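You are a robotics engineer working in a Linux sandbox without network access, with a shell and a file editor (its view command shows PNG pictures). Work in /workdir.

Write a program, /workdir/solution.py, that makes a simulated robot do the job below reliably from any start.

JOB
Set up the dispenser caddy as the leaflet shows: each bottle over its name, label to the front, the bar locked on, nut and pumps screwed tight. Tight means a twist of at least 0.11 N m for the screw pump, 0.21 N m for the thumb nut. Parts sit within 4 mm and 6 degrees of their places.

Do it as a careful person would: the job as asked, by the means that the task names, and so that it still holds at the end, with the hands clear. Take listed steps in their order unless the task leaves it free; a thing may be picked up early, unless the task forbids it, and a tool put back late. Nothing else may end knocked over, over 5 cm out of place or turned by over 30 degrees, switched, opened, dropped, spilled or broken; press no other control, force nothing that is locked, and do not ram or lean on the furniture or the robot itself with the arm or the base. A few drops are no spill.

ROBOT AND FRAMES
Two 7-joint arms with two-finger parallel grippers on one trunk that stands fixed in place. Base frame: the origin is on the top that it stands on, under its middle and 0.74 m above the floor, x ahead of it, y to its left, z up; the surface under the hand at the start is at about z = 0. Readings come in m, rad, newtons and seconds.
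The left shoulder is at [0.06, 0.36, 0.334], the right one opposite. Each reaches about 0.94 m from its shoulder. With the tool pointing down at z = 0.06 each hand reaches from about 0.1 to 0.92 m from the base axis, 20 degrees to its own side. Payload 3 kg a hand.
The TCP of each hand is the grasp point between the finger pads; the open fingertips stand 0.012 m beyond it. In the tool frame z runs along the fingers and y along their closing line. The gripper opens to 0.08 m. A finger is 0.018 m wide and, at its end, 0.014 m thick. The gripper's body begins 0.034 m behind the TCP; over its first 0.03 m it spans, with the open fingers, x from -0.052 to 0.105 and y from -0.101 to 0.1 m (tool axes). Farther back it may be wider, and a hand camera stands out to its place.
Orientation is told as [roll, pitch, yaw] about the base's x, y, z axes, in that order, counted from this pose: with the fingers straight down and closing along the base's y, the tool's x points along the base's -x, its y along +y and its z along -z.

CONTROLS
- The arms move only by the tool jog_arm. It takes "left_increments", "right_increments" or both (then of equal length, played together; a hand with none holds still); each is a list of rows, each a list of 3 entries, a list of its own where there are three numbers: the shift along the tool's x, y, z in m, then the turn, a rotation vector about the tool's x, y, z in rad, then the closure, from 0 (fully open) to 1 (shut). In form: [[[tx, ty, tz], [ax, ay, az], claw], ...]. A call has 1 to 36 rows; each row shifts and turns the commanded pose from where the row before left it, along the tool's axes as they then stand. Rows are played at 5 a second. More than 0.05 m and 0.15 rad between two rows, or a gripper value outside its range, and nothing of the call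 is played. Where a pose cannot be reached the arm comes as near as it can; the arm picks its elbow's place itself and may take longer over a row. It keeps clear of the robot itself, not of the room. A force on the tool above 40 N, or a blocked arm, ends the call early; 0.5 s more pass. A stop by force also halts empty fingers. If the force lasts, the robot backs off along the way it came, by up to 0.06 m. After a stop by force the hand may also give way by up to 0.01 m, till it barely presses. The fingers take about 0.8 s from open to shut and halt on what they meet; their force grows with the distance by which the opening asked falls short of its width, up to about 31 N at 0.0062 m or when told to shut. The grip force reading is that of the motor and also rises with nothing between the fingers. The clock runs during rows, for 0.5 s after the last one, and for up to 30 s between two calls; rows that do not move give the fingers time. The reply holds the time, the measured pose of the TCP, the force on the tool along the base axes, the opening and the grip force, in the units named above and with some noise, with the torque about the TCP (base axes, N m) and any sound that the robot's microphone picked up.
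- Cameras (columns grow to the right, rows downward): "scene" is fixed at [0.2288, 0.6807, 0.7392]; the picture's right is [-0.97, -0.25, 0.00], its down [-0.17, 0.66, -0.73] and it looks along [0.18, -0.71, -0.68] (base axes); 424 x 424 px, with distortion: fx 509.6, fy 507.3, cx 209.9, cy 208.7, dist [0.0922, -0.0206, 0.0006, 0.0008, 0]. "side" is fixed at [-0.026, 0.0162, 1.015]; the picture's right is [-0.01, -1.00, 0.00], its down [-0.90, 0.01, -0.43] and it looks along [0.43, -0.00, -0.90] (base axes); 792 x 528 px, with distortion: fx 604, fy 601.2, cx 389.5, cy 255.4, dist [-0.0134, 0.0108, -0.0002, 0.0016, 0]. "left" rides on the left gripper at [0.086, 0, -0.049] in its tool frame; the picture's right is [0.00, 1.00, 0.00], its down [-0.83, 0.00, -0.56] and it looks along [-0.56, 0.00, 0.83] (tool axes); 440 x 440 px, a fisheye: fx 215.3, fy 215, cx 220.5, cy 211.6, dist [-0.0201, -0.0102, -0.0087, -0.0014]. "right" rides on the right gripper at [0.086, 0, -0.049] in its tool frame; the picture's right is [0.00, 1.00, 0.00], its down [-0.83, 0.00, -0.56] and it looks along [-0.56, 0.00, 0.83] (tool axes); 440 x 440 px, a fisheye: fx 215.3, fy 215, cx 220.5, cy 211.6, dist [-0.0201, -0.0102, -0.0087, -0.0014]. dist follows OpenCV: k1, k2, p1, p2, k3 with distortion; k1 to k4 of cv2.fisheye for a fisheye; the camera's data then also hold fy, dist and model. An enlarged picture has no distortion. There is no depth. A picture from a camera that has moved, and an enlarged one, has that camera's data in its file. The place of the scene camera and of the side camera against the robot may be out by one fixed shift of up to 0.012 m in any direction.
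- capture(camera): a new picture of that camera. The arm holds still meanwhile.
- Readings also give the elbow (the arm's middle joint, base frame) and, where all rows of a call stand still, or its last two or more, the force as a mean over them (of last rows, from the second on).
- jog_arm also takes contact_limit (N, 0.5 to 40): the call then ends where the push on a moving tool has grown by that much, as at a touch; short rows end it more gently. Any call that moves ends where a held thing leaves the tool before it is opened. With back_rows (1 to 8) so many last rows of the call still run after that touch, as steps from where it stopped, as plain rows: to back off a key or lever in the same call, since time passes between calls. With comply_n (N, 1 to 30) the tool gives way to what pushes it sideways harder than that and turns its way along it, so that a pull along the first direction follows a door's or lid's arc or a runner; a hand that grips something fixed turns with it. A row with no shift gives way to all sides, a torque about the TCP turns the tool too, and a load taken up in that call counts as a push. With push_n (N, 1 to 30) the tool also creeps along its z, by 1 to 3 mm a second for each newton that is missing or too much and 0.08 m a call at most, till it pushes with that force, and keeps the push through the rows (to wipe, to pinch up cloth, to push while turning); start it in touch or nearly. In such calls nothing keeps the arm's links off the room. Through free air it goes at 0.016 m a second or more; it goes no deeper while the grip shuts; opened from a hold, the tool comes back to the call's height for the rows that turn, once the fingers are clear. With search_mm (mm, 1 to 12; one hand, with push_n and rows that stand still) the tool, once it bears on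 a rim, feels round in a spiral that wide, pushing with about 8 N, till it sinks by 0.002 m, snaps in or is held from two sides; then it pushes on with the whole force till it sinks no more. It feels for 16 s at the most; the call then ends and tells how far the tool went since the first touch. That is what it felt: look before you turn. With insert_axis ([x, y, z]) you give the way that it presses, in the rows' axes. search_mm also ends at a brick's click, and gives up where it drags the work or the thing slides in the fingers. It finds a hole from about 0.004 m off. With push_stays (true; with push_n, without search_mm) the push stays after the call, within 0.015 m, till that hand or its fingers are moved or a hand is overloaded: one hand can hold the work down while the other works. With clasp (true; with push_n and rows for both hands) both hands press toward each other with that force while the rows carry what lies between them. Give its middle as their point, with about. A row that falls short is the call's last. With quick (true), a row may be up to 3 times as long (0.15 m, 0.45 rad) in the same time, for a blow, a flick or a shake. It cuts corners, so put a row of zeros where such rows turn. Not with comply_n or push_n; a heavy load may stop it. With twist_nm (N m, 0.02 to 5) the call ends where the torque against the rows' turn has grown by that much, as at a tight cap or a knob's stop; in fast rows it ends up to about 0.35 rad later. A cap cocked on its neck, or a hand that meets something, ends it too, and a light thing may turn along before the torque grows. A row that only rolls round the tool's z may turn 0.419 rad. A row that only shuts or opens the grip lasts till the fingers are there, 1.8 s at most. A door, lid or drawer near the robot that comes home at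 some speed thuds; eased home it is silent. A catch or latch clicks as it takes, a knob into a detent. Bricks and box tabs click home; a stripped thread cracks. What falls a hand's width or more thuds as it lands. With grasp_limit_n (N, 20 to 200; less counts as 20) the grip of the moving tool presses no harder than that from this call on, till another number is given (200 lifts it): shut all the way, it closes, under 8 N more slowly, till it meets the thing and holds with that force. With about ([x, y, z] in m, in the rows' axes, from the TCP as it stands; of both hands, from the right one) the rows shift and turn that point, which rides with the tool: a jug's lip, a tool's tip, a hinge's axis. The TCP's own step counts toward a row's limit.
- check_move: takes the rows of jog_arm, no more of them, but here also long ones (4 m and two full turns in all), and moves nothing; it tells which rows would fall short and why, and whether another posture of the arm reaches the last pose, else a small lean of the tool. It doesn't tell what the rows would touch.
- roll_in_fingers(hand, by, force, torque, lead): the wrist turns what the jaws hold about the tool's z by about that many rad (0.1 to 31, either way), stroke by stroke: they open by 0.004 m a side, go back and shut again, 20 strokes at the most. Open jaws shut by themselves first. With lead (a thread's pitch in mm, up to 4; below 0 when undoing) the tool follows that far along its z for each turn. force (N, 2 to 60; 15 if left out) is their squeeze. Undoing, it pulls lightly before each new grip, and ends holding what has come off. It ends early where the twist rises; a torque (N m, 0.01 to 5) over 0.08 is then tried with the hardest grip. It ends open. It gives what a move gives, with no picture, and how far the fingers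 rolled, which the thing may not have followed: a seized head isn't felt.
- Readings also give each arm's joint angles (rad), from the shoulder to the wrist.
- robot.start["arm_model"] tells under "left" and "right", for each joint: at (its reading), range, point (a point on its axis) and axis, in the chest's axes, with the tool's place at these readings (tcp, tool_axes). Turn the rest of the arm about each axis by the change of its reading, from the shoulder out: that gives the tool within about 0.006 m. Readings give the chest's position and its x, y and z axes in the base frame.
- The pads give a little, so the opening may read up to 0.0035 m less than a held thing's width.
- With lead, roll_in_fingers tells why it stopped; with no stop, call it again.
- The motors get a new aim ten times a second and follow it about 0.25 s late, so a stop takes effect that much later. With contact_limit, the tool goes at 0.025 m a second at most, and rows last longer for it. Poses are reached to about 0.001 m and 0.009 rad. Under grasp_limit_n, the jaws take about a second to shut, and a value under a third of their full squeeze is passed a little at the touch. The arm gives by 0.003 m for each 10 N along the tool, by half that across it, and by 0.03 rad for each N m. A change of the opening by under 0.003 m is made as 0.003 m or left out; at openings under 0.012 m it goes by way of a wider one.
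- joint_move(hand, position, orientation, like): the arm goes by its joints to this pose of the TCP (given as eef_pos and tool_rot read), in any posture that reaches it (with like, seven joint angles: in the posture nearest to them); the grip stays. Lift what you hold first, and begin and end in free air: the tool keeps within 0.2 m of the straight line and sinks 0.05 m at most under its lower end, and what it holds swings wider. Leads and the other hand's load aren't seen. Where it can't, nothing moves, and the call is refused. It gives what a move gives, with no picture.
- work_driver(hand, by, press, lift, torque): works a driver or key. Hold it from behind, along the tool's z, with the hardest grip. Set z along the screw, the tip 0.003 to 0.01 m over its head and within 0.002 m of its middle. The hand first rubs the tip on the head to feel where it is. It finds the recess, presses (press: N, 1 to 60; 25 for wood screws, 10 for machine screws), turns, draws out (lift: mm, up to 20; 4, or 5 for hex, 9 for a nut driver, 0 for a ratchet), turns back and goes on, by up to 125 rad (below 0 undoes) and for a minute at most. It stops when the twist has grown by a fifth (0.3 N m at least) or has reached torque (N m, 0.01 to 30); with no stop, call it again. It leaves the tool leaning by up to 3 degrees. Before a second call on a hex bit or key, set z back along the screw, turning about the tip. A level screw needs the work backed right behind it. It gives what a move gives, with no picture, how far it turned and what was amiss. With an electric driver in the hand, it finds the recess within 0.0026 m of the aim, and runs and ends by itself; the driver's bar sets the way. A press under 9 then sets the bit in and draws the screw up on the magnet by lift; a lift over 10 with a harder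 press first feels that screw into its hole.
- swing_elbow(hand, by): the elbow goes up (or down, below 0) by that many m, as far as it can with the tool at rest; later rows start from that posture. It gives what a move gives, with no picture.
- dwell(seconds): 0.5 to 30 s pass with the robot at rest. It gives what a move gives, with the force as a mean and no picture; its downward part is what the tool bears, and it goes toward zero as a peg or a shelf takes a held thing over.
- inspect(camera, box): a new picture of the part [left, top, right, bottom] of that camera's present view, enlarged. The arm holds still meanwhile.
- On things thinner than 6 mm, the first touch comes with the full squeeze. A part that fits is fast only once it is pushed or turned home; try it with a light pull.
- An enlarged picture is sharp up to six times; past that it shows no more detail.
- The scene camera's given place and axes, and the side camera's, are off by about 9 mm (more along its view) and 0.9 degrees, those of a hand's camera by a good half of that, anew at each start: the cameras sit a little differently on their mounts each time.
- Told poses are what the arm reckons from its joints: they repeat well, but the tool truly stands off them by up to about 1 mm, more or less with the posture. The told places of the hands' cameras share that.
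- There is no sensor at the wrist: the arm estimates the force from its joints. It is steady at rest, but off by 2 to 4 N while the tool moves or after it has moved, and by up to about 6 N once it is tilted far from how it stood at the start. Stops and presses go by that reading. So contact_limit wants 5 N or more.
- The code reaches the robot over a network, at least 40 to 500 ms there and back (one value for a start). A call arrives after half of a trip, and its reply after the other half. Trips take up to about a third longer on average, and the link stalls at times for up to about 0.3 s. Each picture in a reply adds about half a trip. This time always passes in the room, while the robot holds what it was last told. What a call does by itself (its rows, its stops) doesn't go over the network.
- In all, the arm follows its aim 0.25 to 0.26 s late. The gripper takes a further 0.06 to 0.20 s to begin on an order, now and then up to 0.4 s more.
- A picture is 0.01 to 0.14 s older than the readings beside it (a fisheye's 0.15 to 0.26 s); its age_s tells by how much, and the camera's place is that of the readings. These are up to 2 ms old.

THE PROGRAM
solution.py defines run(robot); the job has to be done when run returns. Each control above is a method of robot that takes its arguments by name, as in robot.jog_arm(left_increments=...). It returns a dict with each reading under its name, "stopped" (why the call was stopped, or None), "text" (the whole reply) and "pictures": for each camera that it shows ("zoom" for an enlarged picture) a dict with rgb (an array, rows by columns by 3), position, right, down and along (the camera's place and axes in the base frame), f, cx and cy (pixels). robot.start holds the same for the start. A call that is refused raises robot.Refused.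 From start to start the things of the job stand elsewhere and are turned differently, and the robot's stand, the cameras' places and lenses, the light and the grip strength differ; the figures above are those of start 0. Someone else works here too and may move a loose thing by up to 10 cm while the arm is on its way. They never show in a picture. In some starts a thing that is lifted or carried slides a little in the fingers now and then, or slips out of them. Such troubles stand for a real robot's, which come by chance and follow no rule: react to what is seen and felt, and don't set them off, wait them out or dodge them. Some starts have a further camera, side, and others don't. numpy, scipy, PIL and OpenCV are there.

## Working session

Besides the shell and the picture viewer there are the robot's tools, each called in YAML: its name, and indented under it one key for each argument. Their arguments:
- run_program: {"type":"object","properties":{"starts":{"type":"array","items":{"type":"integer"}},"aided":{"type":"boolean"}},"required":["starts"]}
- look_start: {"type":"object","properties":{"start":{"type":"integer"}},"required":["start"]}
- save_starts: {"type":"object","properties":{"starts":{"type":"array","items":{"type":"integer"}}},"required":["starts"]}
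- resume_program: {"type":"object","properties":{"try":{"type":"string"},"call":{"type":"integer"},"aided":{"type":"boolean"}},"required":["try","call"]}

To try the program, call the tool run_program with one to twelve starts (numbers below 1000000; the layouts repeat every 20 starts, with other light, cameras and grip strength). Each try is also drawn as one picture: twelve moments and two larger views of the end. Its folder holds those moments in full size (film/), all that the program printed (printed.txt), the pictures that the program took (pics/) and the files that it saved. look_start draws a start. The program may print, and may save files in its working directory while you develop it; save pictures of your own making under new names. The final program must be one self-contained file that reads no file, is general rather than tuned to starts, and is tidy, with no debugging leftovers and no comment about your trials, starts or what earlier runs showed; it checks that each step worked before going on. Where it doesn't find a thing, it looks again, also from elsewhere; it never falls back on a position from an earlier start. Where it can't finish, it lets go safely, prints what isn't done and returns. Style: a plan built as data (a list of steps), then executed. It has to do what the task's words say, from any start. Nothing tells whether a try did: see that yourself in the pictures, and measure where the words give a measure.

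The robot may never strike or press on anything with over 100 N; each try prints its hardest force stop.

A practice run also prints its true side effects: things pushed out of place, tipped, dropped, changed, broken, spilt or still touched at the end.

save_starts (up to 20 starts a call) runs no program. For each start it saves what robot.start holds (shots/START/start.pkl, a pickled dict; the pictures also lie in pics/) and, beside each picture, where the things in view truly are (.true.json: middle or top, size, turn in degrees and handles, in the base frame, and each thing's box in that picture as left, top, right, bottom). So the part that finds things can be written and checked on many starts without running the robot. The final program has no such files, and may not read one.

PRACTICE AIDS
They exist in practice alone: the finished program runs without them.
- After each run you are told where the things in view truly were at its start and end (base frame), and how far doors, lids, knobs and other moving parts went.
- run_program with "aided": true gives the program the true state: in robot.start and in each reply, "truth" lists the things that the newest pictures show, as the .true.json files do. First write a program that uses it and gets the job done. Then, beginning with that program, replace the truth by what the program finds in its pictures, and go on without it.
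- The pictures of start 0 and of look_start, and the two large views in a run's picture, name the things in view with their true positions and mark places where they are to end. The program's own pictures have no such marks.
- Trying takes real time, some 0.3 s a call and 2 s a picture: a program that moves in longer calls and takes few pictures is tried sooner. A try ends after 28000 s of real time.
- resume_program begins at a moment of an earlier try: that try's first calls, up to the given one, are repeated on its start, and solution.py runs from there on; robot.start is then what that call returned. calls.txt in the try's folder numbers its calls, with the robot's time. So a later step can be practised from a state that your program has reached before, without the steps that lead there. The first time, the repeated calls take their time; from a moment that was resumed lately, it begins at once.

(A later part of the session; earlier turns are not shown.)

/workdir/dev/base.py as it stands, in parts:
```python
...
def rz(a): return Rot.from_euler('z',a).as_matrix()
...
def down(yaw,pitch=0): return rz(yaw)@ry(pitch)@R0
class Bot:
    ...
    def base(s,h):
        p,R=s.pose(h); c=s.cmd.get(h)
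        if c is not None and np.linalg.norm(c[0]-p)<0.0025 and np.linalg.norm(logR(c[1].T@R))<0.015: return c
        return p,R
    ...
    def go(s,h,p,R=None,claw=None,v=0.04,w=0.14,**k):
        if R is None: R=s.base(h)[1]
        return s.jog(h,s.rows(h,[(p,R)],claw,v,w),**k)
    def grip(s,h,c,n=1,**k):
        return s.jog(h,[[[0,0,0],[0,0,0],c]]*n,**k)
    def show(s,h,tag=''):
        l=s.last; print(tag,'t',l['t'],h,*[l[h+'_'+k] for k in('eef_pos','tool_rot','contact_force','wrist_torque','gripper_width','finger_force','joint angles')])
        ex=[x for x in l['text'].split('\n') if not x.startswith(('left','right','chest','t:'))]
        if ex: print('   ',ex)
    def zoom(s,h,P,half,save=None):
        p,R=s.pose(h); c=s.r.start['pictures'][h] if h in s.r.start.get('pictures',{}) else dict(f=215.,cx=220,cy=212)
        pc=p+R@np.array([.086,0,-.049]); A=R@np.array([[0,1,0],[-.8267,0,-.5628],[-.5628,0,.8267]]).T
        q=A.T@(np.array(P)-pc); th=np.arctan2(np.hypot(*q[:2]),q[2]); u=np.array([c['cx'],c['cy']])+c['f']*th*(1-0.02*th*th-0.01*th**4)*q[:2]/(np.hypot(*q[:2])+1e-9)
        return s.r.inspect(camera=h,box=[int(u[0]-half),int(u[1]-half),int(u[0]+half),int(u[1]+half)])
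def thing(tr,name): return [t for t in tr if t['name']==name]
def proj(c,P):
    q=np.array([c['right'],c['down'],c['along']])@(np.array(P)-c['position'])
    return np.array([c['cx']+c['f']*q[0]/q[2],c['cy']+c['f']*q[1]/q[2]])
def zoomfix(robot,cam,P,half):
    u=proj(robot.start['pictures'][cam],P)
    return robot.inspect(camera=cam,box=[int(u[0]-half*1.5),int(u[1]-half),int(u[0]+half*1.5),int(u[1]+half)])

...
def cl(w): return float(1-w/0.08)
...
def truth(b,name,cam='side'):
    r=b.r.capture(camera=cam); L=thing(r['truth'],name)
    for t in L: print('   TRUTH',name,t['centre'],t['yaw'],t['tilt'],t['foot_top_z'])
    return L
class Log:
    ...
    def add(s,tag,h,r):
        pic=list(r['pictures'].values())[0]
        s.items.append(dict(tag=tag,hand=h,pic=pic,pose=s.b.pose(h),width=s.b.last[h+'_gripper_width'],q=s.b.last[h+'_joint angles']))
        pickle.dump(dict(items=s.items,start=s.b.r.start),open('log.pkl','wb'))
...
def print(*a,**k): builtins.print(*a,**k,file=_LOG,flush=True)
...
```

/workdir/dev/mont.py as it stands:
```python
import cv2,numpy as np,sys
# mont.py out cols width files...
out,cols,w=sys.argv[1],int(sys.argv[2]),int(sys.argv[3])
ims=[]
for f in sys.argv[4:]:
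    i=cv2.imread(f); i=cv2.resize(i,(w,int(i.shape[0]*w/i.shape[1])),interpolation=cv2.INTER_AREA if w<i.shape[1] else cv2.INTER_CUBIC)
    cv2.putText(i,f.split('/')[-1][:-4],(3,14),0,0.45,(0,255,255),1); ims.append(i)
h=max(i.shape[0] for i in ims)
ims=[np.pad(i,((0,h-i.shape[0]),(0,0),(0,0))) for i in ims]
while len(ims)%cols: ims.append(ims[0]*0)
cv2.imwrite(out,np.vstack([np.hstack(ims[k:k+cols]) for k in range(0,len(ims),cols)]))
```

run_program:
  starts: [14]
  aided: true

```text
start 14: the program crashed; ended at 82 s after 61 calls; force stops 0; side effects: pd bar is still touched; picture: runs/009_start14/film.png
truly, at the start (base frame, m): dispenser caddy middle [0.385, 0.04, 0.059], turned -87.0 degrees; shampoo bottle middle [0.404, 0.334, 0.056], turned 159.0 degrees; conditioner bottle middle [0.312, 0.241, 0.056], turned -94.0 degrees; body wash bottle middle [0.461, 0.234, 0.056], turned 137.0 degrees; locking bar middle [0.246, 0.017, 0.015], turned -105.0 degrees; screw pump middle [0.389, -0.214, 0.076], turned -86.0 degrees; screw pump middle [0.403, -0.277, 0.076], turned -78.0 degrees; screw pump middle [0.443, -0.376, 0.013], turned 108.0 degrees; thumb nut middle [0.261, -0.146, 0.011], turned -90.0 degrees; leaflet middle [0.627, 0.096, 0.133], turned -85.0 degrees; pump stand middle [0.412, -0.276, 0.047], turned -78.0 degrees
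truly, at the end (base frame, m): dispenser caddy middle [0.385, 0.04, 0.059], turned -87.0 degrees; shampoo bottle middle [0.379, 0.136, 0.064], turned -87.0 degrees; conditioner bottle middle [0.384, 0.066, 0.064], turned -87.0 degrees; body wash bottle middle [0.388, -0.005, 0.064], turned -87.0 degrees; locking bar middle [0.386, 0.038, 0.129], turned -87.0 degrees; screw pump middle [0.389, -0.214, 0.076], turned -86.0 degrees; screw pump middle [0.403, -0.277, 0.076], turned -78.0 degrees; screw pump middle [0.443, -0.376, 0.013], turned 108.0 degrees; thumb nut middle [0.261, -0.146, 0.011], turned -90.0 degrees; bar rest middle [0.245, 0.011, 0.006], turned -105.0 degrees; leaflet middle [0.627, 0.096, 0.133], turned -85.0 degrees; pump stand middle [0.412, -0.276, 0.047], turned -78.0 degrees
Traceback (most recent call last):
  File "solution.py", line 28, in run
    b.go(h,[gp[0],gp[1],0.17]); b.show(h,'up'); b.go(h,[q[0],q[1],0.17],down(g+d)); b.go(h,[q[0],q[1],0.13]); b.show(h,'over'); look('heldbar',q*[1,1,0]+[0,0,0.12]-ex*0.03,140)
                                                                                                                                ~~~~^^^^^^^^^^^^^^^^^^^^^^^^^^^^^^^^^^^^^^^^^^^^
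  File "solution.py", line 10, in look
    b.last=robot.dwell(seconds=0.5); lg.add(tag,h,b.zoom(h,P,half))
                                                  ~~~~~~^^^^^^^^^^
  File "/workdir/dev/base.py", line 55, in zoom
    return s.r.inspect(camera=h,box=[int(u[0]-half),int(u[1]-half),int(u[0]+half),int(u[1]+half)])
           ~~~~~~~~~~~^^^^^^^^^^^^^^^^^^^^^^^^^^^^^^^^^^^^^^^^^^^^^^^^^^^^^^^^^^^^^^^^^^^^^^^^^^^^
Refused: 458 is not a number from 0 to 440
```

```bash
cd /workdir; R=$(ls -d runs/*|tail -1); cut -c1-160 $R/log.txt; python3 dev/mont.py v/a.png 4 440 $(ls $R/pics/*zoom.png|sed -n '1,2p;4,9p')
```

```text
over 16.8 [0.3869, -0.0034, 0.1201] [0.002, 0.005, 1.625] [0.0, 0.1, -0.5] [0.09, -0.03, -0.32] 0.0458 20.0 q7 1.824
down 20.8 [0.3876, -0.0037, 0.0939] [0.002, 0.003, 1.624] [0.2, 0.5, 0.8] [-0.09, 0.28, -0.33] 0.0458 19.8 q7 1.78
    ["stopped in row 11 (left hand): the force on the tool changed by as much as was asked; the commanded pose now lies on the row's line, as far along as the t
   TRUTH body wash bottle [0.388, -0.005, 0.064] -87.0 0 [0.008, 0.12]
over 38.4 [0.3835, 0.0663, 0.1202] [0.002, -0.004, 0.051] [-0.6, 1.3, -0.7] [-0.09, -0.17, -0.42] 0.0458 19.6 q7 0.106
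down 41.9 [0.3842, 0.066, 0.0978] [0.002, -0.004, 0.049] [-0.4, 1.6, -0.1] [-0.26, 0.07, -0.23] 0.0458 19.4 q7 0.065
    ["stopped in row 9 (left hand): the force on the tool changed by as much as was asked; the commanded pose now lies on the row's line, as far along as the to
   TRUTH conditioner bottle [0.384, 0.066, 0.064] -87.0 0 [0.008, 0.12]
over 59.5 [0.3789, 0.1358, 0.1198] [0.004, -0.003, 1.62] [0.1, 1.5, -1.2] [-0.06, 0.02, -0.3] 0.0459 20.4 q7 1.367
down 63.5 [0.379, 0.1355, 0.0927] [0.004, -0.003, 1.62] [-0.3, -0.6, 0.4] [-0.03, -0.07, -0.12] 0.0459 19.7 q7 1.347
    ["stopped in row 11 (left hand): the force on the tool changed by as much as was asked; the commanded pose now lies on the row's line, as far along as the t
   TRUTH shampoo bottle [0.379, 0.136, 0.064] -87.0 0 [0.008, 0.12]
at bar 76.5 [0.2454, 0.011, 0.0159] [-0.002, 0.002, 1.313] [-0.5, 1.1, 0.0] [-0.08, 0.04, -0.2] 0.0599 0.0 q7 1.429
grip 77.6 [0.2453, 0.011, 0.016] [-0.002, 0.002, 1.313] [-0.5, 1.1, 0.0] [-0.08, 0.03, -0.18] 0.0377 20.0 q7 1.429
up 79.0 [0.2452, 0.0125, 0.17] [-0.002, 0.002, 1.313] [-0.6, 0.3, -1.6] [-0.11, 0.03, -0.13] 0.0377 20.0 q7 1.745
over 81.3 [0.3863, 0.0319, 0.13] [-0.002, 0.007, 1.63] [-1.0, 0.3, -1.6] [-0.05, -0.09, -0.22] 0.0377 19.8 q7 1.768
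```

View /workdir/v/a.png

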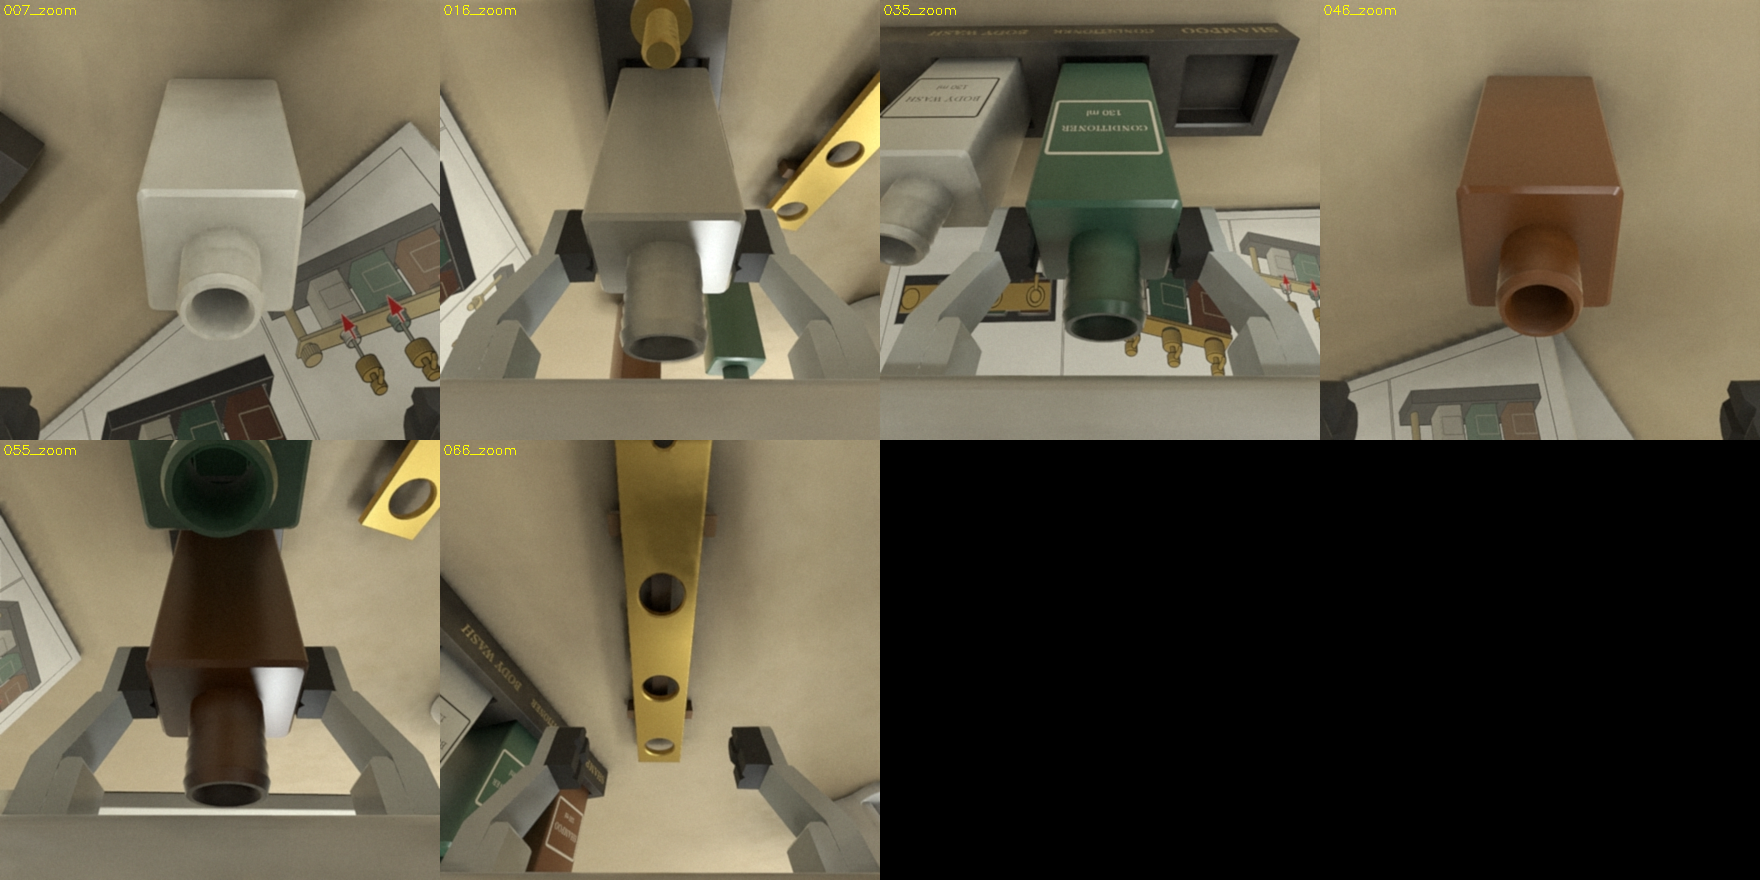

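```bash
cd /workdir; python3 - <<'E'
s=open('dev/base.py').read()
s=s.replace("        return s.r.inspect(camera=h,box","        u=np.clip(u,half,440-half)\n        return s.r.inspect(camera=h,box")
s=s.replace("def proj(c,P):","START=lambda n:pickle.load(open(f'/workdir/shots/{n}/start.pkl','rb'))\ndef proj(c,P):")
s=s.replace("u=proj(robot.start['pictures'][cam],P)","u=proj(START(NSTART[0])['pictures'][cam],P)").replace("def zoomfix","NSTART=[14]\ndef zoomfix")
s=s.replace("if ex: print('   ',ex)","if ex: print('   ',str(ex).replace(\"the force on the tool changed by as much as was asked; the commanded pose now lies on the row's line, as far along as the tool got\",'CONTACT'))")
open('dev/base.py','w').write(s)
E
tail -4 runs/009_start14/calls.txt
cat > solution.py <<'E'
import sys,os; sys.path.insert(0,'/workdir/dev')
from base import *
def run(robot):
    b=Bot(robot); lg=Log(b)
    c,cy=np.array([0.385,0.04,0]),np.radians(-87); ex=rz(cy)[:,0]
    h='left'
    def look(tag,P,half):
        b.last=robot.dwell(seconds=0.5); lg.add(tag,h,b.zoom(h,P,half))
    q=c+ex*0.009
    look('heldbar',q*[1,1,0]+[0,0,0.12]+ex*0.04,150)
    b.go(h,[q[0],q[1],0.095],down(cy+np.pi),v=0.003,contact_limit=6); b.show(h,'down')
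    b.grip(h,cl(0.046)); b.go(h,[q[0],q[1],0.26]); b.go(h,[0.40,0.40,0.3],down(0))
    for n in('locking bar','shampoo bottle','conditioner bottle','body wash bottle'): truth(b,n)
    zoomfix(robot,'side',c*[1,1,0]+[0,0,0.06],60)
    h='right'; p=np.array([0.261,-0.146,0]); q=c+ex*0.112
    b.go(h,p+Z*0.2,down(0),claw=cl(0.06)); b.go(h,p+Z*0.07); look('nut',p,50)
    b.go(h,p+Z*0.0165,v=0.01); b.grip(h,1); b.show(h,'grip'); b.go(h,p+Z*0.17); b.go(h,q+Z*0.17); b.go(h,q+Z*0.145); look('heldnut',q+Z*0.125,70)
    b.go(h,q+Z*0.11,v=0.002,contact_limit=5); b.show(h,'down'); truth(b,'thumb nut','right'); look('onstud',q+Z*0.125,70)
    for k in range(3):
        b.last=robot.roll_in_fingers(hand=h,by=6.28,force=15,torque=0.25,lead=1.25); b.cmd[h]=None; b.show(h,'roll'); truth(b,'thumb nut','right')
    look('after',q+Z*0.125,70)
E
```

```text
57 79.0 s jog_arm
58 80.3 s jog_arm
59 81.3 s jog_arm
60 82.3 s dwell
```

resume_program:
  try: "009_start14"
  call: 60
  aided: true

```text
start 14: the program ran to its end; ended at 117 s after 34 calls; force stops 0; side effects: pd caddy is still touched; picture: runs/010_start14/film.png
truly, at the start (base frame, m): dispenser caddy middle [0.385, 0.04, 0.059], turned -87.0 degrees; shampoo bottle middle [0.404, 0.334, 0.056], turned 159.0 degrees; conditioner bottle middle [0.312, 0.241, 0.056], turned -94.0 degrees; body wash bottle middle [0.461, 0.234, 0.056], turned 137.0 degrees; locking bar middle [0.246, 0.017, 0.015], turned -105.0 degrees; screw pump middle [0.389, -0.214, 0.076], turned -86.0 degrees; screw pump middle [0.403, -0.277, 0.076], turned -78.0 degrees; screw pump middle [0.443, -0.376, 0.013], turned 108.0 degrees; thumb nut middle [0.261, -0.146, 0.011], turned -90.0 degrees; leaflet middle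 [0.627, 0.096, 0.133], turned -85.0 degrees; pump stand middle [0.412, -0.276, 0.047], turned -78.0 degrees
truly, at the end (base frame, m): dispenser caddy middle [0.385, 0.04, 0.059], turned -87.0 degrees; shampoo bottle middle [0.379, 0.136, 0.064], turned -87.0 degrees; conditioner bottle middle [0.384, 0.066, 0.064], turned -87.0 degrees; body wash bottle middle [0.388, -0.005, 0.064], turned -87.0 degrees; locking bar middle [0.385, 0.037, 0.101], turned -87.0 degrees; screw pump middle [0.389, -0.214, 0.076], turned -86.0 degrees; screw pump middle [0.403, -0.277, 0.076], turned -78.0 degrees; screw pump middle [0.443, -0.376, 0.013], turned 108.0 degrees; thumb nut middle [0.261, -0.146, 0.011], turned -90.0 degrees; bar rest middle [0.245, 0.011, 0.006], turned -105.0 degrees; pump stand middle [0.412, -0.276, 0.047], turned -78.0 degrees; leaflet middle [0.627, 0.096, 0.133], turned -85.0 degrees
```

```bash
cd /workdir; R=$(ls -d runs/*|tail -1); cut -c1-330 $R/log.txt; python3 dev/mont.py v/a.png 3 440 $(ls $R/pics/*zoom.png|tail -6); tail -22 $R/calls.txt | tr '\n' ';'
```

```text
down 86.3 [0.3856, 0.0309, 0.1019] [0.0, 0.005, 1.625] [-1.2, 1.3, 1.7] [0.15, -0.03, -0.19] 0.0377 20.3 q7 1.717
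    ["stopped in row 12 (left hand): CONTACT"]
   TRUTH locking bar [0.385, 0.037, 0.101] -87.0 0 [0.098, 0.104]
   TRUTH shampoo bottle [0.379, 0.136, 0.064] -87.0 0 [0.008, 0.12]
   TRUTH conditioner bottle [0.384, 0.066, 0.064] -87.0 0 [0.008, 0.12]
   TRUTH body wash bottle [0.388, -0.005, 0.064] -87.0 0 [0.008, 0.12]
grip 100.2 [0.2614, -0.1461, 0.0665] [0.002, -0.003, 0.0] [-1.0, 0.5, 0.2] [-0.08, -0.06, -0.02] 0.0 15.1 q7 1.019
down 108.0 [0.3908, -0.0721, 0.1306] [0.0, 0.002, 0.0] [-0.1, 0.1, -0.8] [-0.13, 0.03, 0.02] 0.0 16.3 q7 0.852
    ["stopped in row 9 (right hand): CONTACT"]
   TRUTH thumb nut [0.261, -0.146, 0.011] -90.0 0 [0.0, 0.021]
roll 111.3 [0.3908, -0.0722, 0.1305] [0.0, 0.002, 0.0] [-0.1, 0.1, -0.6] [-0.13, 0.03, 0.03] 0.0 15.0 q7 0.852
    ['fingers rolled: 0.0', 'strokes: 0', 'stopped: the jaws are shut, and hold nothing']
   TRUTH thumb nut [0.261, -0.146, 0.011] -90.0 0 [0.0, 0.021]
roll 113.4 [0.3908, -0.0722, 0.1305] [0.0, 0.002, 0.0] [-0.1, 0.0, -0.6] [-0.11, 0.01, 0.03] 0.0 16.0 q7 0.852
    ['fingers rolled: 0.0', 'strokes: 0', 'stopped: the jaws are shut, and hold nothing']
   TRUTH thumb nut [0.261, -0.146, 0.011] -90.0 0 [0.0, 0.021]
roll 115.5 [0.3908, -0.0722, 0.1305] [0.0, 0.002, 0.0] [-0.1, 0.1, -0.6] [-0.14, 0.01, 0.02] 0.0 16.0 q7 0.852
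    ['fingers rolled: 0.0', 'strokes: 0', 'stopped: the jaws are shut, and hold nothing']
   TRUTH thumb nut [0.261, -0.146, 0.011] -90.0 0 [0.0, 0.021]
73 97.0 s jog_arm;74 98.0 s dwell;75 98.0 s inspect;76 98.8 s jog_arm;77 100.2 s jog_arm;78 102.4 s jog_arm;79 103.7 s jog_arm;80 104.5 s jog_arm;81 105.5 s dwell;82 105.6 s inspect;83 108.0 s jog_arm;84 108.1 s capture;85 109.2 s dwell;86 109.2 s inspect;87 111.3 s roll_in_fingers;88 111.3 s capture;89 113.4 s roll_in_fingers;90 113.5 s capture;91 115.5 s roll_in_fingers;92 115.6 s capture;93 116.6 s dwell;94 116.7 s inspect;
```

View /workdir/v/a.png

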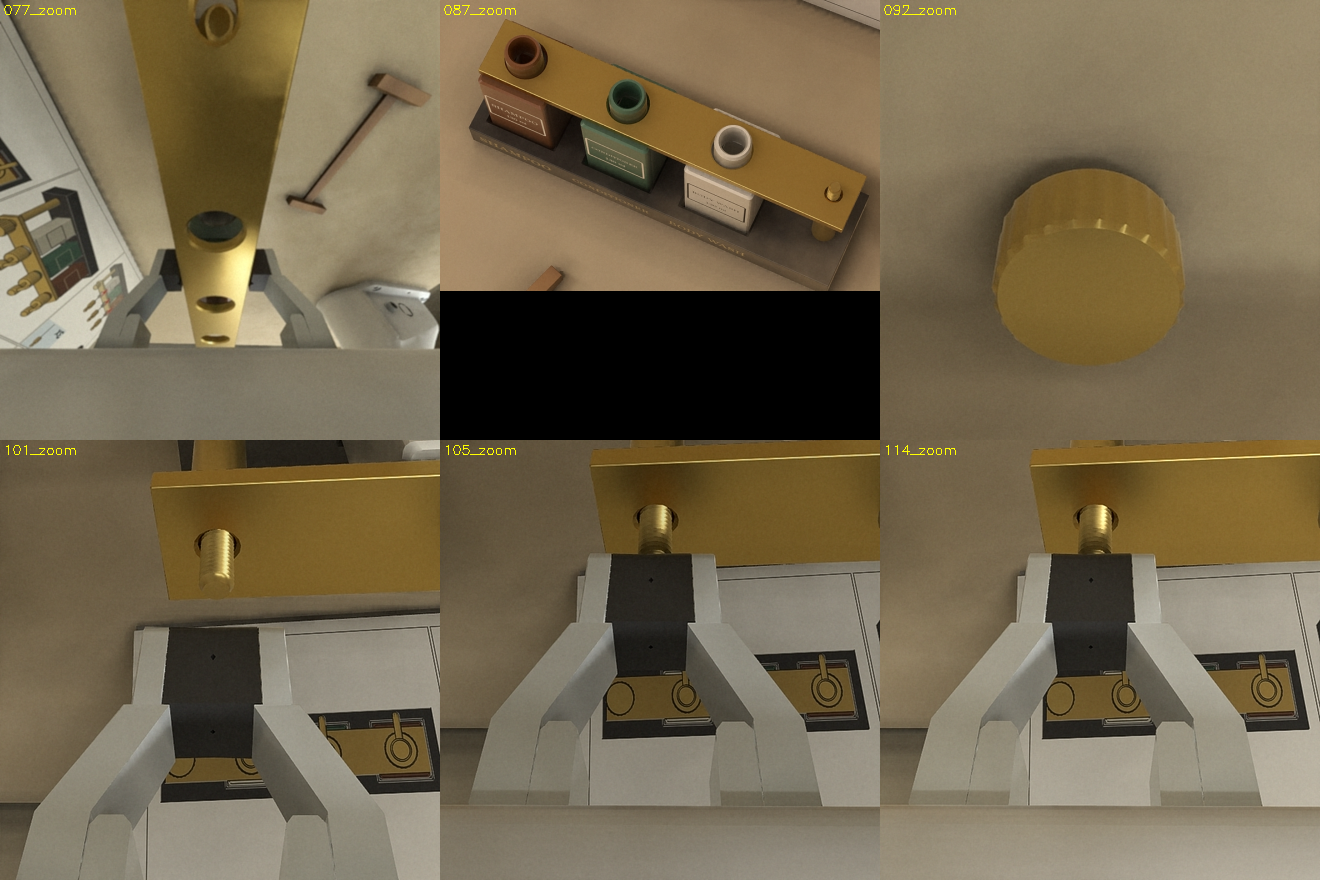

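```bash
cd /workdir && ls -la && ls dev src runs v | head -120
```

```text
total 48
drwxr-xr-x  9 agent agent 4096 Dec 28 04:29 .
drwxr-xr-x 22 root  root  4096 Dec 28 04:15 ..
drwxr-xr-x  3 agent agent 4096 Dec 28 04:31 dev
-rw-r--r--  1 agent agent  672 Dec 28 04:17 dump.py
drwxr-xr-x  2 agent agent 4096 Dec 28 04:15 pics
drwxr-xr-x 19 agent agent 4096 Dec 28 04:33 runs
drwxr-xr-x 22 agent agent 4096 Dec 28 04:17 shots
-rw-r--r--  1 agent agent 1281 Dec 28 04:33 solution.py
drwxr-xr-x  2 agent agent 4096 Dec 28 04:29 src
drwxr-xr-x  3 agent agent 4096 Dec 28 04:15 start0
drwxr-xr-x  2 agent agent 4096 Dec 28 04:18 v
dev:
__pycache__
base.py
cls.py
col.py
dims.py
mont.py

runs:
002_start0
003_start9
004_start4
005_start14
006_start0
006_start14
006_start2
008_start10
008_start15
008_start16
008_start17
008_start19
008_start4
008_start7
008_start8
009_start14
010_start14

src:
a_geom.py
c_vision.py

v:
a.png
b.png
side0.png
side12.png
side16.png
side4.png
side8.png
```

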